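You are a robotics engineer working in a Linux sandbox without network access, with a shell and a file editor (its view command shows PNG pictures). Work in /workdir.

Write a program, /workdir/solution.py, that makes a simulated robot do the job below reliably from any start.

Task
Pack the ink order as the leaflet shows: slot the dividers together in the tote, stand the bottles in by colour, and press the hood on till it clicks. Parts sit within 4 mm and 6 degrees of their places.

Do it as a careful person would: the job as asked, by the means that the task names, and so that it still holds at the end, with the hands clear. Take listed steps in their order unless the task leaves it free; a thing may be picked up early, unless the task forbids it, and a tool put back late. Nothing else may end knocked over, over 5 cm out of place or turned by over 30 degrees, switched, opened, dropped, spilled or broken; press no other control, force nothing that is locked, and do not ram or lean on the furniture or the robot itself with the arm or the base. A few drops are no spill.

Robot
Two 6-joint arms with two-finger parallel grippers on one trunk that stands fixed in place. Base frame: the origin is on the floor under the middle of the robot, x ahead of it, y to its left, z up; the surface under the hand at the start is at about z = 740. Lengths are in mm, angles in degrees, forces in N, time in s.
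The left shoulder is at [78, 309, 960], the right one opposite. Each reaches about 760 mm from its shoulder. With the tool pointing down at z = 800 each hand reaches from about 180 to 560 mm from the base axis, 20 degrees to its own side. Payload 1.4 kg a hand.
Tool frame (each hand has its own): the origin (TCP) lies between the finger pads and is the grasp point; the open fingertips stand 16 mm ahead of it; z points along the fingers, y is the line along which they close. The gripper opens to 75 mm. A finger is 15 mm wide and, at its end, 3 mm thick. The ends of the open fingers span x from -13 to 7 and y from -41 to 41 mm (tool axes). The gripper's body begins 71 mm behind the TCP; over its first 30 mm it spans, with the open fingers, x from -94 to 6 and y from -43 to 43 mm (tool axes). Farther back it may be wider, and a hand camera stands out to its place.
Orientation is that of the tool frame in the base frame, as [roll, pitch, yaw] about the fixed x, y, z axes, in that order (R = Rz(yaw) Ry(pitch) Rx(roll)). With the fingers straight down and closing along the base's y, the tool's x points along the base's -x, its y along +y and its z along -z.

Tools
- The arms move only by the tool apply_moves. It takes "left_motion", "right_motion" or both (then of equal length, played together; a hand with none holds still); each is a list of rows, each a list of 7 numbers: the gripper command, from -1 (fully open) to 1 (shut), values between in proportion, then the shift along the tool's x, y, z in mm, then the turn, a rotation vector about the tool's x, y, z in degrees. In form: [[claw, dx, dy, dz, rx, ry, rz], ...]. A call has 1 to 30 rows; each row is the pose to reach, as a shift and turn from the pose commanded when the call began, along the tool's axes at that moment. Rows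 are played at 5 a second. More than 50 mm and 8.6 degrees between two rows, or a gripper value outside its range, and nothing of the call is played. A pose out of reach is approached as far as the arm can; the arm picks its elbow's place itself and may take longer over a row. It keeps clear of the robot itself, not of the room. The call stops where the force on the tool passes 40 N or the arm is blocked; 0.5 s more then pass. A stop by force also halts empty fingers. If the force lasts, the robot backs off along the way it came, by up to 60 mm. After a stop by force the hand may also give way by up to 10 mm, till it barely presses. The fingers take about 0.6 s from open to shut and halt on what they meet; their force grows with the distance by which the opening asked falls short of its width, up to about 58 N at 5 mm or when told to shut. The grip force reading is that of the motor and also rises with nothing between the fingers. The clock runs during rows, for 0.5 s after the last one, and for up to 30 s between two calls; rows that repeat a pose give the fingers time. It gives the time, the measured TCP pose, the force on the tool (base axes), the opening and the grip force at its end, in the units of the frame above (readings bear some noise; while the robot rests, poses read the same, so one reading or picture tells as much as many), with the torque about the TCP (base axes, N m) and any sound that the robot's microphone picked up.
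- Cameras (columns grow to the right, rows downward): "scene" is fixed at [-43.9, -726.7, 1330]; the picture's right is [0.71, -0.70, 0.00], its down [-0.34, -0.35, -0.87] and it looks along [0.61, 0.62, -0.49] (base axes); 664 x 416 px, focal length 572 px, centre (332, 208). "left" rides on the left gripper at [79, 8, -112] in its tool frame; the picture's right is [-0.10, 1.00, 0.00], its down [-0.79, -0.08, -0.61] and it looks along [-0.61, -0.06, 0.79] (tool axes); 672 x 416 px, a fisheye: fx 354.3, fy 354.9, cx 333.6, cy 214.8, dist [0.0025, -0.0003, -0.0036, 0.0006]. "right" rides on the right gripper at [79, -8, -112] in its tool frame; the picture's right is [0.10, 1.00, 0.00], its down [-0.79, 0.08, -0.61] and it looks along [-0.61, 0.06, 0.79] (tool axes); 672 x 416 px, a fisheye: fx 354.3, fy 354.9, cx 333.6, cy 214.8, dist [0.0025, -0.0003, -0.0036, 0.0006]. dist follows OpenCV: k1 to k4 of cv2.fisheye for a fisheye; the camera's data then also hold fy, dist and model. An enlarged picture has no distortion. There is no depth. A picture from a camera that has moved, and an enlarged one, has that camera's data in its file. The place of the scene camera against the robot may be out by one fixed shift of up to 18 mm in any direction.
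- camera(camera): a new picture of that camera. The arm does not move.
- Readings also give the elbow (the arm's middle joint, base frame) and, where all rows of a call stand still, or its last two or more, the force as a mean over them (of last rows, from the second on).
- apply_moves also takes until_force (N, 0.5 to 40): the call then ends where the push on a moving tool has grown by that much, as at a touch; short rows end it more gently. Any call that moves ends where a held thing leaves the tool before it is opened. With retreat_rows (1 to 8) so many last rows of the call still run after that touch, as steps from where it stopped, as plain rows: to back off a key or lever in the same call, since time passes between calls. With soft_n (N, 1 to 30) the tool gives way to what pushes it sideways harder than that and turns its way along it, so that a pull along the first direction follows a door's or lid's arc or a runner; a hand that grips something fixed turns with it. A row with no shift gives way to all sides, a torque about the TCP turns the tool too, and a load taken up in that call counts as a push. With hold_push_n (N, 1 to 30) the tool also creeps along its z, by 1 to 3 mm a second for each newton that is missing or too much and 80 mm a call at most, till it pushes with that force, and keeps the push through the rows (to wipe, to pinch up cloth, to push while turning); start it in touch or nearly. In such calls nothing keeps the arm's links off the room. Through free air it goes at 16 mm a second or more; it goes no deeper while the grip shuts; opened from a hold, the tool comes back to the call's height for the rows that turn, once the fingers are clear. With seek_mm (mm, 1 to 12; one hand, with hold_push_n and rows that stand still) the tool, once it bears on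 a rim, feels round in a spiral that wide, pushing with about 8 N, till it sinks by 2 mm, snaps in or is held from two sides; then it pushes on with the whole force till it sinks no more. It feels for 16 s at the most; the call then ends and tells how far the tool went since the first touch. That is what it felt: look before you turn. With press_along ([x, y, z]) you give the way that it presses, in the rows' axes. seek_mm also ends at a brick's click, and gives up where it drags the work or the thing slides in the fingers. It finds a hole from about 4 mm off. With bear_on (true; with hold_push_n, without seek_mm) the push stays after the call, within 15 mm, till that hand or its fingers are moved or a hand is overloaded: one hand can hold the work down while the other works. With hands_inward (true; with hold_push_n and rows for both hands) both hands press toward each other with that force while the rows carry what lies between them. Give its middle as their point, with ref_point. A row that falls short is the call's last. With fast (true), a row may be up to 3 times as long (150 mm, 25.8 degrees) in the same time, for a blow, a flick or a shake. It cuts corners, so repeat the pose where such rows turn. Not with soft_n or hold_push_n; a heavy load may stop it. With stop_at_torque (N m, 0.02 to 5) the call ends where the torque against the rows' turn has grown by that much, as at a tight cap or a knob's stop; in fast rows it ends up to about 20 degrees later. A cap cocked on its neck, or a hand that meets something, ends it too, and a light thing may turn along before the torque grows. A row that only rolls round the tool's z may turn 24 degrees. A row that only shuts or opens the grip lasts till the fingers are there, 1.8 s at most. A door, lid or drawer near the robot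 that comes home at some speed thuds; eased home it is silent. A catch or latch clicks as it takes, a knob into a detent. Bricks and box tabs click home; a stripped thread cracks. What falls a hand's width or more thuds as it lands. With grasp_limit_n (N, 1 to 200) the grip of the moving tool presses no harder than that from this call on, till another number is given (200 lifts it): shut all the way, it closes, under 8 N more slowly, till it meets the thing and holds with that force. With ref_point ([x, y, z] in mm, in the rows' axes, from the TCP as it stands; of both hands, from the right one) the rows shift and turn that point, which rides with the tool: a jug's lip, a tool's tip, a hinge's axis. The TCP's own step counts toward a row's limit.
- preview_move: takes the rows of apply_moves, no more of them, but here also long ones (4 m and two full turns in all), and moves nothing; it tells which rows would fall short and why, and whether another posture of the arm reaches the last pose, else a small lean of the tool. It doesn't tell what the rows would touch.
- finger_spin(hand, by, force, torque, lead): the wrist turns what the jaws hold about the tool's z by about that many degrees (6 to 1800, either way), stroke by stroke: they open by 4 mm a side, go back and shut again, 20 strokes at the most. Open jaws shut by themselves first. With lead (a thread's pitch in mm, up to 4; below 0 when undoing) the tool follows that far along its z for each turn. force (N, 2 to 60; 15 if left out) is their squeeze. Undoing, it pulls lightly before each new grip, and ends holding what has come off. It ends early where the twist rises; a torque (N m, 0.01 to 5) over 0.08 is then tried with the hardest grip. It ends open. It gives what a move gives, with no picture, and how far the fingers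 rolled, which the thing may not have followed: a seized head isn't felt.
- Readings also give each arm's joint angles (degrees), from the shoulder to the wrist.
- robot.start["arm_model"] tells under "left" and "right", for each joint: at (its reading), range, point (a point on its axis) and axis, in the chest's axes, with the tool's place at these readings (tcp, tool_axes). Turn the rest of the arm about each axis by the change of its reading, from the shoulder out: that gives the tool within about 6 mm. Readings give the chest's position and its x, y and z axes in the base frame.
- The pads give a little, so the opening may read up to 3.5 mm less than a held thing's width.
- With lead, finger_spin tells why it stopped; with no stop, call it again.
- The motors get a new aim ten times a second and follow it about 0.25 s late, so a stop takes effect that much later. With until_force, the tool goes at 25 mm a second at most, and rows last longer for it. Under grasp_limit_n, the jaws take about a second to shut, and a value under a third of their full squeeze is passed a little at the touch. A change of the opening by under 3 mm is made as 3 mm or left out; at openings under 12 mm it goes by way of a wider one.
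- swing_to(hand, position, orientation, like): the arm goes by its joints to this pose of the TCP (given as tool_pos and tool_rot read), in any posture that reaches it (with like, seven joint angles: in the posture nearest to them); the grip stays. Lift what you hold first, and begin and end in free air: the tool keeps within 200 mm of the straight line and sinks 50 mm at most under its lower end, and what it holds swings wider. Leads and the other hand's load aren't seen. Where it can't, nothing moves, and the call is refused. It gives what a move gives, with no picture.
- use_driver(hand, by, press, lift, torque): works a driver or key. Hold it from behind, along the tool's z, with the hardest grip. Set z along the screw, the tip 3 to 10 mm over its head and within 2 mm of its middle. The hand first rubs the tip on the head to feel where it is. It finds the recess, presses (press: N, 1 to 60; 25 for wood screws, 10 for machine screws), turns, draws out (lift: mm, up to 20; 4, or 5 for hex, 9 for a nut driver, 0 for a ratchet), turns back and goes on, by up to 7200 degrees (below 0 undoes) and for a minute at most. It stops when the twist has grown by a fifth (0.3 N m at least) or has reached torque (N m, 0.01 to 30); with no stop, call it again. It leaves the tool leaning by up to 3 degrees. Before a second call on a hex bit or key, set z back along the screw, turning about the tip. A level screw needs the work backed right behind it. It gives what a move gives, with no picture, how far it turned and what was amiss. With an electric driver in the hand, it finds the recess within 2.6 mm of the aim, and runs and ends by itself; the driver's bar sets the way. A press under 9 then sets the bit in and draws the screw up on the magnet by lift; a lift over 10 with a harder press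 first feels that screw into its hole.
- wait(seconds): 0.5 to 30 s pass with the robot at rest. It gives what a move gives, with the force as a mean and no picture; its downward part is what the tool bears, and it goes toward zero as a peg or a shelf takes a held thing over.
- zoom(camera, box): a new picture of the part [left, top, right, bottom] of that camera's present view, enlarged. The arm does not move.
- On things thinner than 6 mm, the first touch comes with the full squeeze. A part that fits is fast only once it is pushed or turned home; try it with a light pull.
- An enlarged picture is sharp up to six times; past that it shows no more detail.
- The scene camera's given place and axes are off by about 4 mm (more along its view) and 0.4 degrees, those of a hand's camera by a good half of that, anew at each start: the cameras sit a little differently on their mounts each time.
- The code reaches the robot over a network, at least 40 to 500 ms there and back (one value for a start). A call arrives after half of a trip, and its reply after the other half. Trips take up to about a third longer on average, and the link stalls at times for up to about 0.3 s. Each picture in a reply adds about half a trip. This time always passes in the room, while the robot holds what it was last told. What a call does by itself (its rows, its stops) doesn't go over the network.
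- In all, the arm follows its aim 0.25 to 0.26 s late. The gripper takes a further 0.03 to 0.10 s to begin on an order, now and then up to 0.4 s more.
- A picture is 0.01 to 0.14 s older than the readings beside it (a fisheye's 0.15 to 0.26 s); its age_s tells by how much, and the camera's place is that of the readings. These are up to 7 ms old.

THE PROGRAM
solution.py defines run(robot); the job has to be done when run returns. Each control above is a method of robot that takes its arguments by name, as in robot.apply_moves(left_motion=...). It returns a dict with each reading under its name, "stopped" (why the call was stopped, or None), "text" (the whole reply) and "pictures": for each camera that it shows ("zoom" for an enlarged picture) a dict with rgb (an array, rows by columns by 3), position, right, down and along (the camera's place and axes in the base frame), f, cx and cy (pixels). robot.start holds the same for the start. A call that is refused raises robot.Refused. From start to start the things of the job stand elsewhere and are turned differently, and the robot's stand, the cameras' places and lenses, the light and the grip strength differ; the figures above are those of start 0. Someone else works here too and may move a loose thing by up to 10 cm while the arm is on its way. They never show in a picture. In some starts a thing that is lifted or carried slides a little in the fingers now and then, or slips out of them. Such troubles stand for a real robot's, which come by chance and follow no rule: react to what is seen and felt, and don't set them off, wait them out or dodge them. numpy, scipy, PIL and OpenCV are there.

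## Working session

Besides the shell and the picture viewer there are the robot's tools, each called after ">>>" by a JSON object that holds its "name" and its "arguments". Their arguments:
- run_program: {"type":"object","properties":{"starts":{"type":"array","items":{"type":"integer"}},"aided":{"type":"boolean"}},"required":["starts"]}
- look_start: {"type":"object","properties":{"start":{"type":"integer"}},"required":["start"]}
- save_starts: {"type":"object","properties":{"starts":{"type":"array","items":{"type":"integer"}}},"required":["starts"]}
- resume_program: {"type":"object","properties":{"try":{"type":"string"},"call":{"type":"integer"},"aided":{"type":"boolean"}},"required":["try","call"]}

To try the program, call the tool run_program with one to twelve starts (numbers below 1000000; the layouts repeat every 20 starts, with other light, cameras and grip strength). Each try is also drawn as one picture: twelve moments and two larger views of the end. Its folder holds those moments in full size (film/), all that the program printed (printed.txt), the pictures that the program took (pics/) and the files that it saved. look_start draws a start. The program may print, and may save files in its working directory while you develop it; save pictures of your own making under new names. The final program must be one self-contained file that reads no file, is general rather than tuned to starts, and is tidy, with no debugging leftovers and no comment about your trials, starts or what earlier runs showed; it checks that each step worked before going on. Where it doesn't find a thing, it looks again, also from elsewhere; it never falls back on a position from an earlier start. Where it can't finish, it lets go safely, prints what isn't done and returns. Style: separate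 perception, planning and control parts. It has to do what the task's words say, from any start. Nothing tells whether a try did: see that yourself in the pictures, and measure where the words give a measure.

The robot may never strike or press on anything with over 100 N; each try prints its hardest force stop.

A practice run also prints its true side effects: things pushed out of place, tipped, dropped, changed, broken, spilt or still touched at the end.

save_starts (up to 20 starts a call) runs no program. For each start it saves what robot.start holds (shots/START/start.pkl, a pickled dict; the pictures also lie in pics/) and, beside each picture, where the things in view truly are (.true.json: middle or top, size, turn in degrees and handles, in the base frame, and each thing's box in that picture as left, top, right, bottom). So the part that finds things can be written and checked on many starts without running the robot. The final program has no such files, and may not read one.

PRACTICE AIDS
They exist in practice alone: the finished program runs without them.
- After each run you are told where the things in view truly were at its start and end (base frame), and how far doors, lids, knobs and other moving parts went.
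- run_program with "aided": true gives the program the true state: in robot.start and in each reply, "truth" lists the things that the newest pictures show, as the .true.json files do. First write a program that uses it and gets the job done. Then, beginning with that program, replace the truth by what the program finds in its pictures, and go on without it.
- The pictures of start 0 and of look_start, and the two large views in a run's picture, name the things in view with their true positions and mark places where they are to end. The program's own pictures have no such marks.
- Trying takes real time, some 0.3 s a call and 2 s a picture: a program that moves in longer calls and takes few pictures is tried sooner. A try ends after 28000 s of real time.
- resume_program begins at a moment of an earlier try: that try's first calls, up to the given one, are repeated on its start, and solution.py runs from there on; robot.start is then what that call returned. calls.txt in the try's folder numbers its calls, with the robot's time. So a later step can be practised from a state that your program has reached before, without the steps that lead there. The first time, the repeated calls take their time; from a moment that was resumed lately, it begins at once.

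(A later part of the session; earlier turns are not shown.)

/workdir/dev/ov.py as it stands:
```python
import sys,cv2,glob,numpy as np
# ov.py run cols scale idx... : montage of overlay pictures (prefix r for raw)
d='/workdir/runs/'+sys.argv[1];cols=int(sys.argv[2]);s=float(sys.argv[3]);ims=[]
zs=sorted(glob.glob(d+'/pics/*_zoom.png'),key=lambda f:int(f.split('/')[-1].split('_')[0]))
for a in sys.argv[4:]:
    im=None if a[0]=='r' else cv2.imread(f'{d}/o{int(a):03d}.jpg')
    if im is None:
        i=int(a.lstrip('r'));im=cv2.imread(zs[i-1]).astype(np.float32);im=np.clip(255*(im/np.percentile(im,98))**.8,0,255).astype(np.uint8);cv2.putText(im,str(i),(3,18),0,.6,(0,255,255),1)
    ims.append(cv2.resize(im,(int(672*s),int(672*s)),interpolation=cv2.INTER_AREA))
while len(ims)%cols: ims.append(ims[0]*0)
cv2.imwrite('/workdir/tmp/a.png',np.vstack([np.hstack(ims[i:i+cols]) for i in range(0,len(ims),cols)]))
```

>>> {"name": "run_program", "arguments": {"starts": [1,9]}}

```text
start 1: the program ran to its end; ended at 56 s after 23 calls; force stops 0; side effects: none; picture: runs/020_start1/film.png
truly, at the start (base frame, mm): short divider middle [526.0, 156.0, 782.0], turned 7.0 degrees; short divider middle [522.0, 194.0, 782.0], turned 7.0 degrees; short divider middle [517.0, 232.0, 782.0], turned 7.0 degrees; long divider middle [512.0, 269.0, 782.0], turned 7.0 degrees; long divider middle [507.0, 307.0, 782.0], turned 7.0 degrees; red ink bottle middle [511.0, -264.0, 791.0], turned -87.0 degrees; blue ink bottle middle [328.0, -131.0, 791.0], turned -31.0 degrees; blue ink bottle middle [435.0, -421.0, 791.0], turned -42.0 degrees; red ink bottle middle [613.0, -183.0, 791.0], turned -4.0 degrees; black ink bottle middle [421.0, -195.0, 791.0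], turned -31.0 degrees; black ink bottle middle [515.0, -343.0, 791.0], turned 25.0 degrees; black ink bottle middle [380.0, -303.0, 791.0], turned 77.0 degrees; black ink bottle middle [594.0, -266.0, 791.0], turned 82.0 degrees; red ink bottle middle [512.0, -438.0, 791.0], turned 112.0 degrees; blue ink bottle middle [666.0, -398.0, 791.0], turned 96.0 degrees; blue ink bottle middle [521.0, -197.0, 791.0], turned 145.0 degrees
truly, at the end (base frame, mm): short divider middle [526.0, 156.0, 782.0], turned 7.0 degrees; short divider middle [522.0, 194.0, 782.0], turned 7.0 degrees; short divider middle [517.0, 232.0, 782.0], turned 7.0 degrees; long divider middle [512.0, 269.0, 782.0], turned 7.0 degrees; long divider middle [507.0, 307.0, 782.0], turned 7.0 degrees; red ink bottle middle [511.0, -264.0, 791.0], turned -87.0 degrees; blue ink bottle middle [328.0, -131.0, 791.0], turned -31.0 degrees; blue ink bottle middle [435.0, -421.0, 791.0], turned -42.0 degrees; red ink bottle middle [613.0, -183.0, 791.0], turned -4.0 degrees; black ink bottle middle [421.0, -195.0, 791.0], turned -31.0 degrees; black ink bottle middle [515.0, -343.0, 791.0], turned 25.0 degrees; black ink bottle middle [380.0, -303.0, 791.0], turned 77.0 degrees; black ink bottle middle [594.0, -266.0, 791.0], turned 82.0 degrees; red ink bottle middle [512.0, -438.0, 791.0], turned 112.0 degrees; blue ink bottle middle [666.0, -398.0, 791.0], turned 96.0 degrees; blue ink bottle middle [521.0, -197.0, 791.0], turned 145.0 degrees
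Not finished: the hood was not where it had been
calls 24 t 55.8 cpu 8

start 9: the program ran to its end; ended at 63 s after 27 calls; force stops 0; side effects: none; picture: runs/020_start9/film.png
truly, at the start (base frame, mm): short divider middle [529.0, 154.0, 782.0], turned 1.0 degrees; short divider middle [528.0, 192.0, 782.0], turned 1.0 degrees; short divider middle [528.0, 230.0, 782.0], turned 1.0 degrees; long divider middle [528.0, 268.0, 782.0], turned 1.0 degrees; long divider middle [527.0, 306.0, 782.0], turned 1.0 degrees; red ink bottle middle [504.0, -264.0, 791.0], turned -88.0 degrees; blue ink bottle middle [352.0, -117.0, 791.0], turned -68.0 degrees; blue ink bottle middle [384.0, -433.0, 791.0], turned -39.0 degrees; red ink bottle middle [596.0, -185.0, 791.0], turned -18.0 degrees; black ink bottle middle [366.0, -276.0, 791.0], turned 12.0 degrees; black ink bottle middle [514.0, -342.0, 791.0], turned 24.0 degrees; black ink bottle middle [420.0, -349.0, 791.0], turned 42.0 degrees; black ink bottle middle [646.0, -262.0, 791.0], turned 91.0 degrees; red ink bottle middle [467.0, -457.0, 791.0], turned 75.0 degrees; blue ink bottle middle [581.0, -434.0, 791.0], turned 103.0 degrees; blue ink bottle middle [519.0, -178.0, 791.0], turned 137.0 degrees
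truly, at the end (base frame, mm): short divider middle [529.0, 154.0, 782.0], turned 1.0 degrees; short divider middle [528.0, 192.0, 782.0], turned 1.0 degrees; short divider middle [528.0, 230.0, 782.0], turned 1.0 degrees; long divider middle [528.0, 268.0, 782.0], turned 1.0 degrees; long divider middle [527.0, 306.0, 782.0], turned 1.0 degrees; red ink bottle middle [504.0, -264.0, 791.0], turned -88.0 degrees; blue ink bottle middle [352.0, -117.0, 791.0], turned -68.0 degrees; blue ink bottle middle [384.0, -433.0, 791.0], turned -39.0 degrees; red ink bottle middle [596.0, -185.0, 791.0], turned -18.0 degrees; black ink bottle middle [366.0, -276.0, 791.0], turned 12.0 degrees; black ink bottle middle [514.0, -342.0, 791.0], turned 24.0 degrees; black ink bottle middle [420.0, -349.0, 791.0], turned 42.0 degrees; black ink bottle middle [646.0, -262.0, 791.0], turned 91.0 degrees; red ink bottle middle [467.0, -457.0, 791.0], turned 75.0 degrees; blue ink bottle middle [581.0, -434.0, 791.0], turned 103.0 degrees; blue ink bottle middle [519.0, -178.0, 791.0], turned 137.0 degrees
Not finished: the hood was not where it had been
calls 28 t 62.9 cpu 8
```

```bash
cd /workdir; for s in 1 9; do grep -A1 "look" runs/020_start$s/log.txt | grep "hood\|handle" | cut -c1-120; tail -4 runs/020_start$s/log.txt | grep look; done; python dev/ov.py 020_start9 4 0.5 7 8 9 10 && echo ok
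```

```text
      fit hood s0.48 n354 d[23.3 6.6 -3.1 -0.3 0.8 14.1] 0.5s
      fit handle s0.35 n53 d[0.8 0.0 2.9 0.3 -0.4 -0.2] 0.4s
      fit handle s0.61 n14 d[6.6 0.2 -2.9 0.1 0.0 -0.1] 0.2s
    look left pic11 f301
      fit hood s0.61 n357 d[6.1 1.7 -1.2 0.3 0.3 1.3] 0.2s
      fit handle s0.51 n94 d[-3.0 -6.2 -8.4 -0.4 2.0 -2.1] 0.0s
      fit handle s0.46 n53 d[-4.2 2.3 3.0 -0.0 -0.2 -0.5] 0.3s
      fit handle s0.33 n25 d[4.2 2.9 1.7 -0.0 -0.7 0.1] 0.2s
      fit handle s0.04 n40 d[-2.6 -0.5 1.2 -0.0 -0.1 0.2] 0.2s
    look left pic13 f301
ok
```

View /workdir/tmp/a.png

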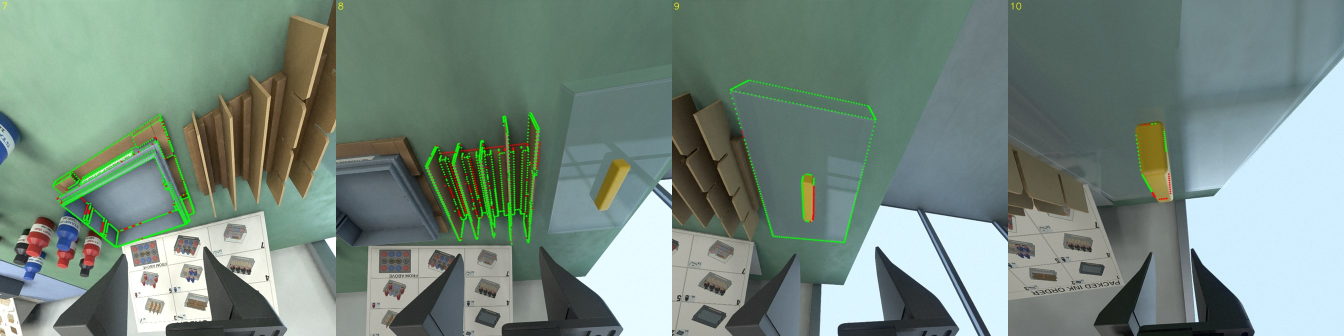

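```bash
cd /workdir; tail -24 runs/020_start9/log.txt | cut -c1-150; python dev/ov.py 020_start9 4 1 10 11 12 13; cp tmp/a.png tmp/b.png;  python dev/ov.py 020_start1 4 1 9 10 11 r11; python -c "
import cv2,numpy as np
a=[cv2.imread(f'tmp/{x}.png') for x in 'ba']
cv2.imwrite('tmp/b.png',np.vstack([np.hstack([i[340:640,k*672+170:k*672+500] for k in range(4)]) for i in a]))"
```

```text
    play left c16 t41 n12 dq[-18.82 -0.85 1.24 5.87 0.96 1.33] lag[-0.51 -0.48 -0.56 0.76 -0.12 -0.16] b52 z237.8 F[2 -1 0] w75.0 
    look left pic8 f301
      fit rack s0.65 n1228 d[3.1 -11.3 -2.9 0.1 0.2 0.8] 0.5s
    play left c18 t46 n15 dq[-28.23 5.61 -8.44 3.02 -4.99 -12.77] lag[-0.13 0.69 -0.75 0.34 -0.19 -0.28] b44 z237.3 F[-1 -2 0] w75.0 
    look left pic9 f301
      fit hood s0.61 n357 d[6.1 1.7 -1.2 0.3 0.3 1.3] 0.2s
 plan hood left g0 lean65 cost45 from[521 414] to[538 -17 789] tilt0
    play right c20 t50 n17 dq[-31.34 18.93 -38.98 54.82 5.81 -0.71] lag[-0.39 0.84 -1.17 0.92 0.34 -0.14] b78 z246.9 F[-1 1 -0] w75.0 
== take_hood hood call 20 t 50
    play left c21 t56 n28 dq[1.90 -14.12 67.52 -97.87 -13.20 -3.03] lag[0.16 -0.73 0.26 -0.36 -0.44 -0.43] b111 z144.3 F[2 1 0] w36.0 
    look left pic10 f301
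      fit handle s0.51 n94 d[-3.0 -6.2 -8.4 -0.4 2.0 -2.1] 0.0s
    play left c23 t58 n4 dq[0.54 2.23 -0.15 -1.42 0.51 0.24] lag[0.35 0.60 0.05 -0.02 0.14 0.15] b111 z132.1 F[-1 -0 -0] w36.0 
   step want[0.62 1.98 -0.00 -1.06 0.45 0.16] got[0.54 2.23 -0.15 -1.42 0.51 0.24]
    look left pic11 f301
      fit handle s0.46 n53 d[-4.2 2.3 3.0 -0.0 -0.2 -0.5] 0.3s
  steer True left[1.2 1.0 -6.6 -0.2 -0.8 0.0]
    play left c25 t61 n7 dq[-0.32 9.14 3.69 -13.11 0.01 0.06] lag[-0.41 0.42 0.59 -0.63 -0.64 -0.18] b115 z81.0 F[-0 -0 1] w36.0 
    look left pic12 f301
      fit handle s0.33 n25 d[4.2 2.9 1.7 -0.0 -0.7 0.1] 0.2s
    play left c27 t63 n5 dq[-0.01 1.36 -0.09 -2.74 0.37 -0.03] lag[-0.02 0.53 0.01 -0.16 0.22 -0.08] b114 z79.9 F[1 0 1] w36.0 
   step want[-0.00 1.15 -0.00 -2.54 0.45 -0.00] got[-0.01 1.36 -0.09 -2.74 0.37 -0.03]
    look left pic13 f301
      fit handle s0.04 n40 d[-2.6 -0.5 1.2 -0.0 -0.1 0.2] 0.2s
```

```bash
cd /workdir && ls && wc -l src/* dev/* && cat mk.sh && cat src/00* src/10* src/20*
```

```text
dev
mk.sh
pics
runs
shots
solution.py
src
start0
tmp
   217 src/10_geometry.py
   151 src/20_models.py
    63 src/25_kinematics.py
   281 src/30_vision.py
   262 src/40_scene.py
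   262 src/50_planning.py
   190 src/60_control.py
   414 src/70_job.py
    16 dev/crop.py
   100 dev/dl.py
    35 dev/ex1.py
    21 dev/ex2.py
    18 dev/ex3.py
    18 dev/ex4.py
    49 dev/ex5.py
    36 dev/exlib.py
    17 dev/hood1.py
    38 dev/kin.py
    11 dev/ov.py
    11 dev/show.py
     7 dev/sub.py
     3 dev/sum.sh
   118 dev/trace.py
  2338 total
#!/bin/bash
# mk.sh [extra dev files]: build solution.py
cd /workdir && cat src/[0-9]*.py "$@" > solution.py && python -c "import ast;ast.parse(open('solution.py').read())" && wc -l solution.py
import itertools
from dataclasses import dataclass, field

import cv2
import numpy as np
from scipy.ndimage import distance_transform_edt
from scipy.optimize import least_squares
from scipy.spatial import ConvexHull
from scipy.spatial.transform import Rotation

# =============================================================================
# Geometry.  Lengths are in mm, angles in degrees, poses are 4 x 4 matrices.
# =============================================================================

UP = np.array([0.0, 0.0, 1.0])


def turn(vector):
    """Rotation matrix of a rotation vector."""
    return cv2.Rodrigues(np.radians(np.asarray(vector, float)))[0]


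def turn_of(matrix):
    """Rotation vector of a rotation matrix."""
    return Rotation.from_matrix(matrix[:3, :3]).as_rotvec(degrees=True)


def pose(position=(0, 0, 0), rotation=None):
    result = np.eye(4)
    result[:3, 3] = position
    if rotation is not None:
        result[:3, :3] = rotation
    return result


def upright(position, yaw=0.0):
    return pose(position, turn([0, 0, yaw]))


def yaw_of(frame):
    return np.degrees(np.arctan2(frame[1, 0], frame[0, 0]))


def inverse(frame):
    return pose(-frame[:3, :3].T @ frame[:3, 3], frame[:3, :3].T)


def apply(frame, points):
    return np.asarray(points, float) @ frame[:3, :3].T + frame[:3, 3]


def nudge(frame, step):
    """The frame after a shift and a turn along its own axes."""
    return frame @ pose(step[:3], turn(step[3:]))


def offset(start, end):
    """The shift and turn, along the axes of start, that lead to end."""
    change = inverse(start) @ end
    return np.r_[change[:3, 3], turn_of(change)]


def shifted(frame, shift):
    return pose(shift) @ frame


def turned_about(frame, point, rotation_vector):
    return pose(point) @ pose(rotation=turn(rotation_vector)) @ pose(-np.asarray(point)) @ frame


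def slopes_of(function, size, step=1e-3):
    """The Jacobian at zero of a function of a vector."""
    here = function(np.zeros(size))
    return np.array([function(step * e) - here for e in np.eye(size)]).T / step


def nearest_rotation(columns):
    u, _, v = np.linalg.svd(np.array(columns, float).T)
    return u @ v


def unit(vectors):
    return vectors / (np.linalg.norm(vectors, axis=-1, keepdims=True) + 1e-12)


def angle_between(a, b):
    return np.degrees(np.arccos(np.clip(unit(a) @ unit(b), -1, 1)))


def wrap(angle, period=360.0):
    return (angle + period / 2) % period - period / 2


def tool_rotation(heading, lean):
    """Fingers down and closing level, leaning forward along the heading."""
    return turn([0, 0, heading]) @ turn([0, -lean, 0]) @ np.diag([-1.0, 1.0, -1.0])


class Solid:
    """A convex piece of one material: its bounding planes and its edges."""

    def __init__(self, corners, material, edged=True):
        self.corners = np.array(corners, float)
        self.material = material
        hull = ConvexHull(self.corners)
        self.planes = np.unique(hull.equations.round(5), axis=0)
        self.edges = []
        for face, others in enumerate(hull.neighbors if edged else []):
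            for other in others[others > face]:
                if hull.equations[face, :3] @ hull.equations[other, :3] < 0.98:
                    ends = np.intersect1d(hull.simplices[face], hull.simplices[other])
                    self.edges.append(self.corners[ends])


def block(xs, ys, zs, material, edged=True):
    return Solid(list(itertools.product(xs, ys, zs)), material, edged)


class Body:
    """A rigid thing, made of convex solids."""

    def __init__(self, solids):
        self.solids = solids
        self.materials = np.array([solid.material for solid in solids])
        most = max(len(solid.planes) for solid in solids)
        self.planes = np.array([np.resize(s.planes, (most, 4)) for s in solids], np.float32)
        self.corners = np.vstack([solid.corners for solid in solids])
        self.middle = (self.corners.min(0) + self.corners.max(0)) / 2
        self.radius = np.linalg.norm(self.corners - self.middle, axis=1).max()

    def outline(self, eye, spacing):
        """Points along the edges, with the edges' directions."""
        points, directions = [np.zeros((0, 3))], [np.zeros((0, 3))]
        for start, end in (edge for solid in self.solids for edge in solid.edges):
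            length = np.linalg.norm(end - start)
            if length > 2.5:
                count = int(np.ceil(length / spacing))
                points.append(start + np.outer((np.arange(count) + 0.5) / count, end - start))
                directions.append(np.tile((end - start) / length, (count, 1)))
        return np.vstack(points), np.vstack(directions)

    def hit(self, eye, rays):
        """Distance, material and face normal where unit rays first meet the body."""
        distance = np.full(len(rays), np.inf)
        material = np.zeros(len(rays), int)
        normal = np.zeros((len(rays), 3))
        to_middle = self.middle - eye
        ahead = np.maximum(rays @ to_middle, 0)
        near = np.flatnonzero(to_middle @ to_middle - ahead ** 2 < self.radius ** 2)
        if len(near):
            height = self.planes[..., :3] @ eye.astype(np.float32) + self.planes[..., 3]
            slope = self.planes[..., :3] @ rays[near].T.astype(np.float32) + np.float32(1e-9)
            crossing = -height[..., None] / slope
            entries = np.where(slope < 0, crossing, np.float32(-np.inf))
            entry = entries.max(1)
            leave = np.where(slope > 0, crossing, np.float32(np.inf)).min(1)
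            entry[(entry > leave) | (entry < 0)] = np.inf
            first, index = entry.argmin(0), np.arange(len(near))
            distance[near] = entry[first, index]
            material[near] = self.materials[first]
            normal[near] = self.planes[first, entries[first, :, index].argmax(1), :3]
        return distance, material, normal

    def clearance(self, points):
        """A lower bound on each point's distance from the body; negative inside."""
        heights = self.planes[..., :3] @ points.T.astype(np.float32) + self.planes[..., 3:]
        return heights.max(1).min(0)


class RoundBody(Body):
    """A body turned about its z axis, from bands (r0, z0, r1, z1, material)."""

    def __init__(self, bands, sides=20):
        self.bands = bands
        angles = np.linspace(0, 2 * np.pi, sides, endpoint=False)
        ring = np.c_[np.cos(angles), np.sin(angles)] / np.cos(np.pi / sides) ** 0.5
        super().__init__([
            Solid([[*(r * p), z] for r, z in ((r0, z0), (r1, z1)) for p in ring], material, False)
            for r0, z0, r1, z1, material in bands])

    def outline(self, eye, spacing):
        points, directions = [], []
        for r, z in {end for band in self.bands for end in (band[:2], band[2:4])}:
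            angles = np.linspace(0, 2 * np.pi, int(2 * np.pi * r / spacing), endpoint=False)
            points.append(np.c_[r * np.cos(angles), r * np.sin(angles), np.full(len(angles), z)])
            directions.append(np.c_[-np.sin(angles), np.cos(angles), 0 * angles])
        for r0, z0, r1, z1, _ in self.bands:
            grazing = (r0 + (r1 - r0) / (z1 - z0) * (eye[2] - z0)) / (np.hypot(*eye[:2]) + 1e-9)
            count = int(np.ceil((z1 - z0) / spacing))
            for side in (-1, 1) if abs(grazing) < 1 else ():
                angle = np.arctan2(eye[1], eye[0]) + side * np.arccos(grazing)
                start, end = (np.array([r * np.cos(angle), r * np.sin(angle), z])
                              for r, z in ((r0, z0), (r1, z1)))
                points.append(start + np.outer((np.arange(count) + 0.5) / count, end - start))
                directions.append(np.tile(unit(end - start), (count, 1)))
        return np.vstack(points), np.vstack(directions)


class RoundedBlock(Body):
    """A block with rounded edges, which show only in its silhouette, and solids fixed to it."""

    def __init__(self, centre, half_sizes, rounding, material, solids=()):
        self.centre, self.rounding = np.array(centre), rounding
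        inner = np.subtract(half_sizes, rounding)
        self.core = Body([block(*np.transpose([centre - inner, centre + inner]), material)])
        ball = unit(np.array(list(itertools.product((-1, 0, 1), repeat=3)), float))
        corners = (self.core.corners[:, None] + rounding * ball).reshape(-1, 3)
        super().__init__([Solid(corners, material, False), *solids])

    def outline(self, eye, spacing):
        points, directions = self.core.outline(eye, spacing / 2)
        outward = (points - self.centre) * (np.abs(directions) < 0.5)
        normals = unit(np.cross(directions, points - eye))
        normals *= np.sign(np.sum(normals * outward, 1, keepdims=True))
        grazed = np.all(normals * outward >= -1e-6, 1)
        rounded = (points + self.rounding * normals)[grazed], directions[grazed]
        return [np.vstack(parts) for parts in zip(rounded, super().outline(eye, spacing))]


# =============================================================================
# The shapes of the things and of the hand.
# =============================================================================

OTHER, HAND, PLASTIC, WOOD, CARD, LABEL, BLACK, BLUE, RED, YELLOW, PLAIN, GLASS = range(12)

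TABLE = 740.0
TOTE_INSIDE, TOTE_OUTSIDE = (74.5, 99.5), (77.55, 102.55)   # half sizes; its y axis is the long one
TOTE_FLOOR, TOTE_RIM, TOTE_FLANGE = 7.6, 61.9, 49.2
PITCH = 50.0                    # from cell to cell
LONG, SHORT, DIVIDER_HEIGHT = 197.0, 147.0, 72.0
DIVIDER_TOP = TOTE_FLOOR + DIVIDER_HEIGHT
RACK_FLOOR, RACK_PITCH, RACK_BARS = 6.0, 38.0, 24.0
BOTTLE_RADIUS, BOTTLE_HEIGHT, CAP_RADIUS = 21.5, 102.0, 13.0
HOOD_SIZE = (105.5, 80.5, 67.5)     # half length, half width, height
HANDLE_SIZE, HANDLE_CENTRE = (34.8, 8.0, 12.8), (0, 0, 80.8)    # half sizes
FULL_OPENING = 75.0
# Sections of a finger in the tool frame: z, x from, x to, thickness.
FINGER = np.array([(16, -8.9, 4.9, 2.9), (0, -19.6, 5.6, 4.4), (-30, -55, 5.5, 14.2), (-58, -95, 6, 23)])
FINGERTIP = np.array([1.0, 0.0, 16.0])     # where the shut fingers bear when they press


def tote_body():
    """The tote, over the origin on the table."""
    (a, b), wall = TOTE_INSIDE, TOTE_OUTSIDE[0] - TOTE_INSIDE[0]
    solids = [block((-a - wall, a + wall), (-b - wall, b + wall), (4.5, TOTE_FLOOR), PLASTIC),
              block((-a - wall - 0.2, -a - wall), (-60.1, 60.1), (13.5, 37.5), LABEL)]
    section = [(0, TOTE_FLOOR), (wall, TOTE_FLOOR), (wall, 58.85), (0.8, TOTE_RIM), (0, TOTE_RIM)]
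    rib = [(2, TOTE_FLOOR), (5.25, TOTE_FLOOR), (5.25, 61.1), (4.95, 61.1), (2, 55.8)]
    flange = (TOTE_FLANGE - 4.6, TOTE_FLANGE)
    for s in (-1, 1):
        solids += [
            Solid([(s * (a + d), e * (b + d), z) for d, z in section for e in (-1, 1)], PLASTIC),
            Solid([(e * (a + d), s * (b + d), z) for d, z in section for e in (-1, 1)], PLASTIC),
            block((s * (a + wall), s * (a + 9)), (-b - wall, b + wall), flange, PLASTIC),
            block((-a - 9, a + 9), (s * (b + wall), s * (b + 9)), flange, PLASTIC)]
        for e in (-1, 1):
            solids += [Solid([(e * PITCH / 2 + k * d, s * y, z) for d, z in rib for y in (b, b - 6)],
                             PLASTIC) for k in (-1, 1)]
    return Body(solids)


def nest_body():
    """The wooden nest, in which the tote has about a millimetre of play."""
    solids = [block((-94.35, 94.35), (-119.3, 119.3), (0, 4.5), WOOD)]
    for e, s in itertools.product((-1, 1), repeat=2):
        solids += [block((e * 94.35, e * 78.85), (s * 103.8, s * 69.7), (4.5, 17.2), WOOD),
                   block((e * 94.35, e * 44.75), (s * 119.3, s * 103.8), (4.5, 17.2), WOOD)]
    return Body(solids)


def divider_body(length):
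    """A divider along x, standing on the origin: long with slots up, short with slots down."""
    slots = (-PITCH, 0, PITCH) if length == LONG else (-PITCH / 2, PITCH / 2)
    cuts, root, top = [-length / 2, *slots, length / 2], 35.3, DIVIDER_HEIGHT

    def flank(x, side):
        if x not in slots:
            return [(x, root), (x, top)]
        return [(x + 2 * side, root), (x + 2 * side, top - 6.2), (x + 5 * side, top)]

    faces = [[(x, z) for x in (cuts[0], cuts[-1]) for z in (0, root)]]
    faces += [flank(left, 1) + flank(right, -1) for left, right in zip(cuts, cuts[1:])]
    return Body([Solid([(x, y, z if length == LONG else top - z) for x, z in face for y in (-1.5, 1.5)],
                       CARD) for face in faces])


def rack_body():
    """The empty rack, standing on the origin; its grooves run along x."""
    solids = [block((-61, 61), (-95, 95), (0, RACK_FLOOR), WOOD)]
    solids += [block((-60, 60), (y + 2 * s, y + 12 * s), (RACK_FLOOR, RACK_BARS), WOOD)
               for y in RACK_PITCH * np.arange(-2, 3) for s in (-1, 1)]
    return Body(solids)


def bottle_body(colour):
    r = BOTTLE_RADIUS
    return RoundBody([(r, 0, r, 24.4, PLAIN), (21.85, 24.4, 21.85, 49.6, LABEL),
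                      (r, 49.6, r, 68, colour), (r, 68, 10, 82, colour),
                      (CAP_RADIUS, 82, CAP_RADIUS, BOTTLE_HEIGHT, colour)])


def hood_body(walls):
    """The hood along x, standing on the origin, or its handle alone."""
    a, b, top = HOOD_SIZE
    return RoundedBlock(HANDLE_CENTRE, HANDLE_SIZE, 3.3, YELLOW,
                        [block((-a, a), (-b, b), (0, top), GLASS)] * walls)


def hand_body(opening, margin=0.0):
    """Fingers, body and wrist in the tool frame, grown by a margin."""
    half, m = opening / 2, margin
    wide = max(43, half + 24) + m
    sections = (FINGER + [[m, 0, 0, 0], [0] * 4, [0] * 4, [0] * 4]).tolist()
    solids = [block((-95 - m, 7 + m), (-wide, wide), (-92, -56 + m), HAND, False),
              block((-86, -14 + m), (-30 - m, 30 + m), (-200, -92), HAND, False)]
    for s in (-1, 1):
        solids += [Solid([(x, s * y, z) for z, x0, x1, thick in pair
                          for x in (x0 - m, x1 + m) for y in (half - m, half + thick + m)], HAND, False)
                   for pair in zip(sections, sections[1:])]
    return Body(solids)


def fingertips_body():
    """The ends of the fully open fingers, for finding them in the hand's own picture."""
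    return Body([Solid([(x, s * y, z) for z, x0, x1, thick in FINGER[:2] for x in (x0, x1)
                        for y in (FULL_OPENING / 2, FULL_OPENING / 2 + thick)], PLAIN) for s in (-1, 1)])


def hand_probes(opening):
    """Points on the fingers, and on the rest of the hand, for telling what it would touch."""
    half, wide = opening / 2, max(43, opening / 2 + 24)
    fingers = [(x, s * y, z) for z in (16, 8, 0, -8, -18, -30, -44) for s in (-1, 1)
               for x0, x1, thick in [[np.interp(-z, -FINGER[:, 0], FINGER[:, k]) for k in (1, 2, 3)]]
               for x in np.linspace(x0, x1, 3) for y in (half, half + thick)]
    rest = [(x, y, z) for x in (-95, -60, -25, 7) for y in np.linspace(-wide, wide, 5) for z in (-58, -92)]
    rest += list(itertools.product((73, 88, 102), (-20, 0, 20), (-137, -123, -109)))
    rest += [(x, 0, -123) for x in (15, 35, 55)]
    rest += [(-44 + 38 * np.cos(a), 38 * np.sin(a), z) for a in np.arange(6) * np.pi / 3
             for z in (-130, -180, -240)]
    return np.array(fingers), np.array(rest, float)


def joined(parts):
    """One body of several (body, pose) pairs."""
    return Body([Solid(apply(frame, solid.corners), solid.material)
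                 for body, frame in parts for solid in body.solids])


TOTE, NEST, RACK = tote_body(), nest_body(), rack_body()
DIVIDERS = {length: divider_body(length) for length in (LONG, SHORT)}
BOTTLES = {colour: bottle_body(colour) for colour in (BLACK, BLUE, RED)}
COLOUR_NAMES = {BLACK: "black", BLUE: "blue", RED: "red"}
BOTTLE_TOP = np.array([(r * np.cos(a), r * np.sin(a), z) for a in np.arange(8) * np.pi / 4
                       for r, z in ((10, BOTTLE_HEIGHT), (18, 71))])
RACK_LENGTHS = (SHORT, SHORT, SHORT, LONG, LONG)
RACK_PLACES = [pose([0, RACK_PITCH * (i - 2), RACK_FLOOR]) for i in range(5)]
FULL_RACK = joined([(RACK, np.eye(4))] + [(DIVIDERS[n], p) for n, p in zip(RACK_LENGTHS, RACK_PLACES)])
HOOD, HANDLE = hood_body(walls=True), hood_body(walls=False)
HOOD_SEAT = upright([0, 0, TOTE_FLANGE], -90)
BOTTLE_HULL = RoundBody([(22, 0, 22, 74, OTHER), (14, 74, 14, BOTTLE_HEIGHT, OTHER)], sides=8)
TOTE_HULL = Body(
    [block((-95, 95), (-120, 120), (0, 18), OTHER)]
    + [block((74.5 * s, 83.5 * s), (-108.5, 108.5), (0, TOTE_RIM), OTHER) for s in (-1, 1)]
    + [block((-83.5, 83.5), (93.5 * s, 108.5 * s), (0, TOTE_RIM), OTHER) for s in (-1, 1)])
RACK_HULL = Body([block((-61, 61), (-95, 95), (0, RACK_BARS), OTHER)])
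# The room that the leaflet may take up, in the tote's frame.
LEAFLET_HULL = Body([Solid([(x, y, z) for x, z in ((125, 0), (215, 270), (400, 0), (400, 270))
                            for y in (-240, 240)], OTHER)])cat: 'src/00*': No such file or directory
```

```bash
cd /workdir && cat src/25* src/30*
```

```text
# =============================================================================
# The arms' kinematics.
# =============================================================================

class Linkage:
    """One arm: a swivel, three parallel joints, a sideways wrist joint and a roll."""

    def __init__(self, start, side):
        model = start["arm_model"][side]
        used = np.linalg.norm(model["axis"], axis=1) > 0.5
        self.at, self.limits = np.array(model["at"])[used], np.array(model["range"])[used]
        self.points = np.array(model["point"])[used] + start["chest position"]
        self.axes = unit(np.array(model["axis"])[used])
        self.tool = pose(np.add(model["tcp"], start["chest position"]), nearest_rotation(model["tool_axes"]))
        _, shoulder, elbow, pitch, swing, roll = self.points
        wrist = roll + self.axes[5] * ((swing - roll) @ self.axes[5])
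        self.wrist = apply(inverse(self.tool), wrist)
        self.lengths = np.linalg.norm(np.diff([shoulder, elbow, pitch, wrist], axis=0), axis=1)
        angles = self._angles(self.tool)[0]
        self.signs = np.sign(wrap(self._angles(self.forward(self.at + 1)[0])[0] - angles))
        self.zero = self.at - self.signs * angles

    def forward(self, joints):
        """The tool's pose, and each joint's point and axis."""
        frame, points, axes = np.eye(4), [], []
        for point, axis, change in zip(self.points, self.axes, joints - self.at):
            points.append(apply(frame, point))
            axes.append(frame[:3, :3] @ axis)
            rotation = turn(axis * change)
            frame = frame @ pose(point - rotation @ point, rotation)
        return frame @ self.tool, np.array(points), np.array(axes)

    def _angles(self, tools):
        upper, lower, hand = self.lengths
        x, z = tools[..., :3, 0], tools[..., :3, 2]
        wrist = tools[..., :3, :3] @ self.wrist + tools[..., :3, 3]
        out = unit((wrist - self.points[0]) * [1, 1, 0])
        left = np.cross(UP, out)
        link = unit(z - left * np.sum(z * left, -1, keepdims=True))
        span = wrist - hand * link - self.points[1, 2] * UP - self.points[0] * [1, 1, 0]
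        ahead = np.sum(span * out, -1) - np.hypot(*(self.points[1] - self.points[0])[:2])
        far = np.hypot(ahead, span[..., 2])
        bend = np.arccos(np.clip((far ** 2 - upper ** 2 - lower ** 2) / (2 * upper * lower), -1, 1))
        shoulder = np.arctan2(ahead, span[..., 2]) - np.arctan2(lower * np.sin(bend),
                                                                upper + lower * np.cos(bend))
        pitch = np.pi / 2 - np.arctan2(link[..., 2], np.sum(link * out, -1))
        across = np.cross(link, left)
        angles = [np.arctan2(out[..., 1], out[..., 0]), shoulder, bend, pitch - shoulder - bend,
                  np.arcsin(np.sum(z * left, -1)),
                  np.arctan2(np.sum(np.cross(x, across) * z, -1), -np.sum(x * across, -1))]
        return np.degrees(np.stack(angles, -1)), upper + lower - far

    def solve(self, tools):
        """The joint angles for tool poses, and the reach that is left, in mm."""
        angles, slack = self._angles(np.asarray(tools))
        return wrap(self.signs * angles + self.zero), slack

    def room(self, joints):
        """The degrees left to the nearest joint limit, or to a nearly straight elbow."""
        to_limit = np.minimum(joints - self.limits[:, 0], self.limits[:, 1] - joints).min(-1)
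        return np.minimum(2 * (to_limit - 1.5), joints[..., 2] - self.zero[2] - 19)


# =============================================================================
# Perception, part 1: pictures, colours, and fitting shapes to their edges.
# =============================================================================

# For each material the range of log(red / green) and log(blue / green).
HUES = {
    PLASTIC: ((-0.36, 0.04), (0.00, 0.36)),
    WOOD: ((0.02, 0.75), (-0.80, -0.15)),
    CARD: ((-0.05, 0.55), (-0.85, -0.15)),
    LABEL: ((-0.20, 0.20), (-0.22, 0.18)),
    BLACK: ((-0.28, 0.22), (-0.25, 0.28)),
    BLUE: ((-1.50, -0.15), (0.42, 1.60)),
    RED: ((0.70, 3.00), (-0.50, 0.60)),
    YELLOW: ((0.00, 0.45), (-3.00, -0.80)),
}


def likeness(rgb, material):
    """How well colours agree with a material, from 0 to 1."""
    if material not in HUES:
        return np.ones(rgb.shape[:-1], np.float32)
    logs = np.log(rgb + np.float32(6))
    miss = 0
    for channel, (low, high) in zip((0, 2), HUES[material]):
        hue = logs[..., channel] - logs[..., 1]
        miss = miss + (hue - np.clip(hue, low, high)) ** 2
    return np.exp(-miss / np.float32(2 * 0.06 ** 2))


class View:
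    """A picture with its camera.  Points are given in the camera's frame."""

    def __init__(self, picture):
        self.rgb = picture["rgb"].astype(np.float32)
        axes = nearest_rotation([picture[name] for name in ("right", "down", "along")])
        self.camera = pose(picture["position"], axes)
        self.focal = np.array([picture["f"], picture.get("fy", picture["f"])])
        self.centre = np.array([picture["cx"], picture["cy"]]) - 0.5
        self.fisheye = picture.get("model") == "fisheye"
        self.distortion = np.array(picture["dist"] if self.fisheye else np.zeros(4), float)
        self.size = np.array(self.rgb.shape[1::-1])
        self._likeness = {}

    def _bend(self, angle):
        return 1 + sum(k * angle ** (2 * i + 2) for i, k in enumerate(self.distortion))

    def project(self, points):
        points = np.asarray(points, float)
        if not self.fisheye:
            return points[..., :2] / np.maximum(points[..., 2:], 1e-3) * self.focal + self.centre
        angle = np.arctan2(np.linalg.norm(points[..., :2], axis=-1, keepdims=True), points[..., 2:])
        return unit(points[..., :2]) * angle * self._bend(angle) * self.focal + self.centre

    def rays(self, pixels):
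        flat = (np.asarray(pixels, float) - self.centre) / self.focal
        if not self.fisheye:
            return unit(np.concatenate([flat, np.ones_like(flat[..., :1])], -1))
        bent = np.linalg.norm(flat, axis=-1, keepdims=True)
        angle = bent / self._bend(bent)
        return np.concatenate([unit(flat) * np.sin(angle), np.cos(angle)], -1)

    def contains(self, pixels, border=0):
        return np.all((pixels >= border) & (pixels <= self.size - 1 - border), axis=-1)

    def sample(self, pixels):
        """Colours at an array of (rows, columns, 2) pixel places."""
        return cv2.remap(self.rgb, pixels.astype(np.float32), None, cv2.INTER_LINEAR,
                         borderMode=cv2.BORDER_REPLICATE)

    def likeness_at(self, pixels, material, blur):
        """The likeness to a material round (rows, columns, 2) pixel places."""
        if (material, blur) not in self._likeness:
            half = cv2.resize(self.rgb, None, fx=0.5, fy=0.5, interpolation=cv2.INTER_AREA)
            alike = likeness(half, material)
            if material == BLACK:
                alike *= np.clip(4 - 5 * half[..., 1] / np.median(half[..., 1]), 0, 1)
            self._likeness[material, blur] = cv2.GaussianBlur(alike, (0, 0), blur / 2)
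        return cv2.remap(self._likeness[material, blur], (pixels / 2 - 0.25).astype(np.float32), None,
                         cv2.INTER_LINEAR, borderValue=0.3)


def trace(placed, rays):
    """What rays from the camera meet among (body, pose in the camera's frame) pairs."""
    distance = np.full(len(rays), 1e5)
    material, owner = np.full(len(rays), OTHER), np.full(len(rays), -1)
    normal = np.zeros((len(rays), 3))
    for index, (body, frame) in enumerate(placed):
        found = body.hit(inverse(frame)[:3, 3], rays @ frame[:3, :3])
        nearer = found[0] < distance
        distance[nearer], material[nearer], owner[nearer] = found[0][nearer], found[1][nearer], index
        normal[nearer] = found[2][nearer] @ frame[:3, :3].T
    return distance, material, normal, owner


class EdgeSet:
    """The visible edge points of one body, and the picture's edges that may be theirs."""

    CANDIDATES = 6

    def __init__(self, view, placed, index, reach, spacing=4.0):
        self.view, self.index = view, index
        self._predict(placed, spacing)
        self._search(reach)

    def _predict(self, placed, spacing):
        view, (body, frame) = self.view, placed[self.index]
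        points, directions = body.outline(inverse(frame)[:3, 3], spacing)
        seen = apply(frame, points)
        pixels = view.project(seen)
        along = view.project(apply(frame, points + 0.5 * directions)) - pixels
        keep = view.contains(pixels, 5) & (seen[:, 2] > 5) & (np.linalg.norm(along, axis=1) > 0.15)
        keep[keep] = trace(placed, unit(seen[keep]))[0] > np.linalg.norm(seen[keep], axis=1) - 1.5
        points, seen, pixels = points[keep], seen[keep], pixels[keep]
        across = unit(along[keep]) @ np.array([[0.0, 1.0], [-1.0, 0.0]])
        rays = [view.rays(pixels + step * across) for step in (-3.0, -1.0, 1.0, 3.0)]
        depth, material, normal, owner = (
            part.reshape(4, len(points), *part.shape[1:]) for part in trace(placed, np.vstack(rays)))

        def step_between(i, j):
            gap = np.abs(np.sum((rays[j] * depth[j][:, None] - rays[i] * depth[i][:, None]) * normal[i], 1))
            return (gap > 4) & ((owner[i] >= 0) | (owner[j] >= 0)) | (material[i] != material[j])

        def crease_between(i, j):
            return np.linalg.norm(normal[i] - normal[j], axis=1) > 0.45

        crowded = step_between(0, 1) | step_between(2, 3)
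        busy = crease_between(0, 1) | crease_between(2, 3)
        keep = ~crowded & (step_between(1, 2) | crease_between(1, 2) & ~busy)
        keep &= (material != HAND).all(0) & (owner[1:3] == self.index).any(0)
        _, first = np.unique(np.round(points[keep] / 0.3), axis=0, return_index=True)
        keep = np.flatnonzero(keep)[first]
        self.points, self.pixels, self.across = points[keep], pixels[keep], across[keep]
        self.sides = material[1:3, keep]
        self.scale = view.focal[0] / np.linalg.norm(seen[keep], axis=1)

    def _search(self, reach):
        count = len(self.points)
        self.places, self.merits = np.zeros((2, count, self.CANDIDATES))
        if not count:
            return
        half = int(np.clip(reach * np.median(self.scale), 5, 70))
        steps = np.arange(-half - 2, half + 3.0)
        line = self.pixels[:, None] + steps[:, None] * self.across[:, None]
        along = self.across[:, None, ::-1] * [1, -1]
        profile = np.mean([self.view.sample(line + k * along) for k in (-2.4, -0.8, 0.8, 2.4)], 0)
        slope = np.linalg.norm(profile[:, 2:] - profile[:, :-2], axis=2)
        faint = (self.sides == GLASS).any(0) & (self.sides != YELLOW).all(0)
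        if faint.any():
            slope[faint] = self._faint_slope(line[faint], along[faint])
        before, here, after = slope[:, :-2], slope[:, 1:-1], slope[:, 2:]
        sides = profile[:, :-4], profile[:, 4:]
        contrast = np.maximum(here - 2.0, 0) / (8 + 0.1 * profile[:, 2:-2].mean(2))
        merit = contrast / (contrast + 0.6) * ((here >= before) & (here > after))
        merit *= self.view.contains(line[:, 2:-2], 2)
        for colours, materials in zip(sides, self.sides):
            for material in np.unique(materials):
                rows = materials == material
                merit[rows] *= 0.05 + 0.95 * likeness(colours[rows], material)
        peak = steps[2:-2] + np.clip(0.5 * (after - before) / (2 * here - before - after + 1e-6), -1, 1)
        best = np.argsort(-merit, axis=1)[:, :self.CANDIDATES]
        self.merits = np.take_along_axis(merit, best, 1)
        self.places = np.take_along_axis(peak, best, 1)

    def _faint_slope(self, line, along):
        """The edges of clear things show only as a step that keeps on along them."""
        profiles = np.array([self.view.sample(line + k * along) for k in np.linspace(-30, 30, 25)])
        steps = np.sort(profiles[:, :, 2:] - profiles[:, :, :-2], axis=0)[7:-7].mean(0)
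        return np.minimum(3 * np.linalg.norm(steps, axis=2), 30 + 0.01 * np.linalg.norm(steps, axis=2))

    def moved(self, frame):
        """How far each point has moved across its edge, in pixels, with the body at frame."""
        return np.sum((self.view.project(apply(frame, self.points)) - self.pixels) * self.across, 1)

    def pull(self, frame, blur):
        """For each point the way to its likeliest edge, and a weight."""
        sigma = np.maximum(blur * self.scale, 0.8)[:, None]
        gaps = self.places - self.moved(frame)[:, None]
        belief = self.merits * np.exp(-0.5 * (gaps / sigma) ** 2)
        total = belief.sum(1)
        return (belief * gaps).sum(1) / (total + 1e-9), total / (total + 0.15) / sigma[:, 0] ** 2

    def support(self, frame):
        """For each point the merit of the edge that it lies on."""
        gaps = self.places - self.moved(frame)[:, None]
        return (self.merits * np.exp(-0.5 * (gaps / 1.2) ** 2)).max(1, initial=0)


@dataclass
class Fit:
    frame: np.ndarray      # the body's pose in the camera's frame
    support: float         # the mean merit of the edges under its outline, 0 to 1
    points: int
    doubt: np.ndarray      # the covariance of its shift and turn


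def fit_body(view, body, expected, spread, others=(), reach=8.0, start=None, spacing=4.0):
    """Fit one body to the picture's edges, among other bodies that may hide it.

    spread is the doubt about the expected pose: standard deviations of the shift
    and turn along the body's axes, or their covariance.  reach is how far its
    outline may be from the picture's, in mm.
    """
    spread = np.asarray(spread, float)
    prior = np.linalg.inv(spread) if spread.ndim == 2 else np.diag(spread ** -2.0)
    frame, information = expected if start is None else start, prior
    while True:
        edges = EdgeSet(view, [(body, frame), *others], 0, reach, spacing)
        if len(edges.points) < 8:
            return Fit(frame, 0.0, len(edges.points), np.linalg.inv(prior))
        for blur in reach * np.array([0.5, 0.35, 0.25, 0.18, 0.12, 0.12]):
            gaps, weights = edges.pull(frame, blur)
            now = edges.moved(frame)
            slopes = np.array([edges.moved(nudge(frame, 0.01 * e)) - now for e in np.eye(6)]) / 0.01
            weights = weights * spacing / 12.0
            information = prior + (slopes * weights) @ slopes.T
            wish = slopes @ (weights * gaps) + prior @ offset(frame, expected)
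            frame = nudge(frame, np.linalg.solve(information, wish))
        if reach < 2.0:
            return Fit(frame, float(edges.support(frame).mean()), len(edges.points),
                       np.linalg.inv(information))
        reach /= 2.5


def colour_probes(view, body, frame, others, step):
    """Points on the body with their materials, and points beside it, where these must be absent."""
    corners = view.project(apply(frame, body.corners))
    pitch = step * view.focal[0] / np.linalg.norm(apply(frame, body.middle))
    low = np.maximum(corners.min(0) - 4 * pitch, 0)
    high = np.minimum(corners.max(0) + 4 * pitch, view.size)
    if np.any(high - low < 4 * pitch):
        return np.zeros((0, 3)), np.zeros(0, int), np.zeros(0)
    grid = np.stack(np.meshgrid(*(np.arange(a, b, pitch) for a, b in zip(low, high))), -1)
    rays = view.rays(grid.reshape(-1, 2))
    depth, material, _, owner = trace([(body, frame), *others], rays)
    inside = (owner == 0).reshape(grid.shape[:2])
    away, nearest = distance_transform_edt(~inside, return_indices=True)
    nearest = np.ravel_multi_index(nearest, inside.shape).ravel()
    keep = (away.ravel() < 3.1) & (owner <= 0) & inside.any()
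    keep &= np.isin(material[nearest], list(HUES))
    points = apply(inverse(frame), rays * depth[nearest, None])
    return points[keep], material[nearest][keep], np.where(owner == 0, 1.0, -0.7)[keep]


def search_body(view, body, expected, spread, others=(), step=9.0, seed=0):
    """A rough pose from the colours alone: rounds of random guesses, each about the last one's best."""
    random = np.random.default_rng(seed)
    spread = np.asarray(spread, float)
    cloud = spread if spread.ndim == 2 else np.diag(spread ** 2)
    prior, mean = np.linalg.inv(cloud), np.zeros(6)
    for blur in (12, 9, 7, 5, 4, 3, 3, 2, 2, 2):
        frame = nudge(expected, mean)
        points, materials, weights = colour_probes(view, body, frame, others, step)
        if len(points) < 10:
            break
        steps = random.multivariate_normal(mean, cloud, 240)
        turns = Rotation.from_rotvec(steps[:, 3:], degrees=True).as_matrix()
        pixels = view.project(apply(expected, points @ turns.transpose(0, 2, 1) + steps[:, None, :3]))
        score = -0.002 * np.sum(steps @ prior * steps, 1)
        for material in np.unique(materials):
            mine = materials == material
            share = weights[mine] / np.sqrt(mine.sum() * len(mine))
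            score += view.likeness_at(pixels[:, mine], material, blur) @ share
        best = steps[np.argsort(-score)[:24]]
        cloud = 0.3 * cloud + 0.7 * (best - mean).T @ (best - mean) / len(best)
        mean = best.mean(0)
    return nudge(expected, mean)


def find_body(view, body, expected, spread, others=(), enough=0.5, tries=4, marker=None):
    """Fit a body where it is expected, and failing that wherever its colours show it to be."""
    best = fit_body(view, body, expected, spread, others)
    for seed in range(tries):
        if best.support >= enough and best.points >= 30:
            break
        marker = marker or body
        start = search_body(view, marker, expected, spread, others, min(9, marker.radius / 10), seed)
        fit = fit_body(view, body, expected, spread, others, start=start)
        best = max(best, fit, key=lambda found: found.support * min(found.points, 60))
    return best
```

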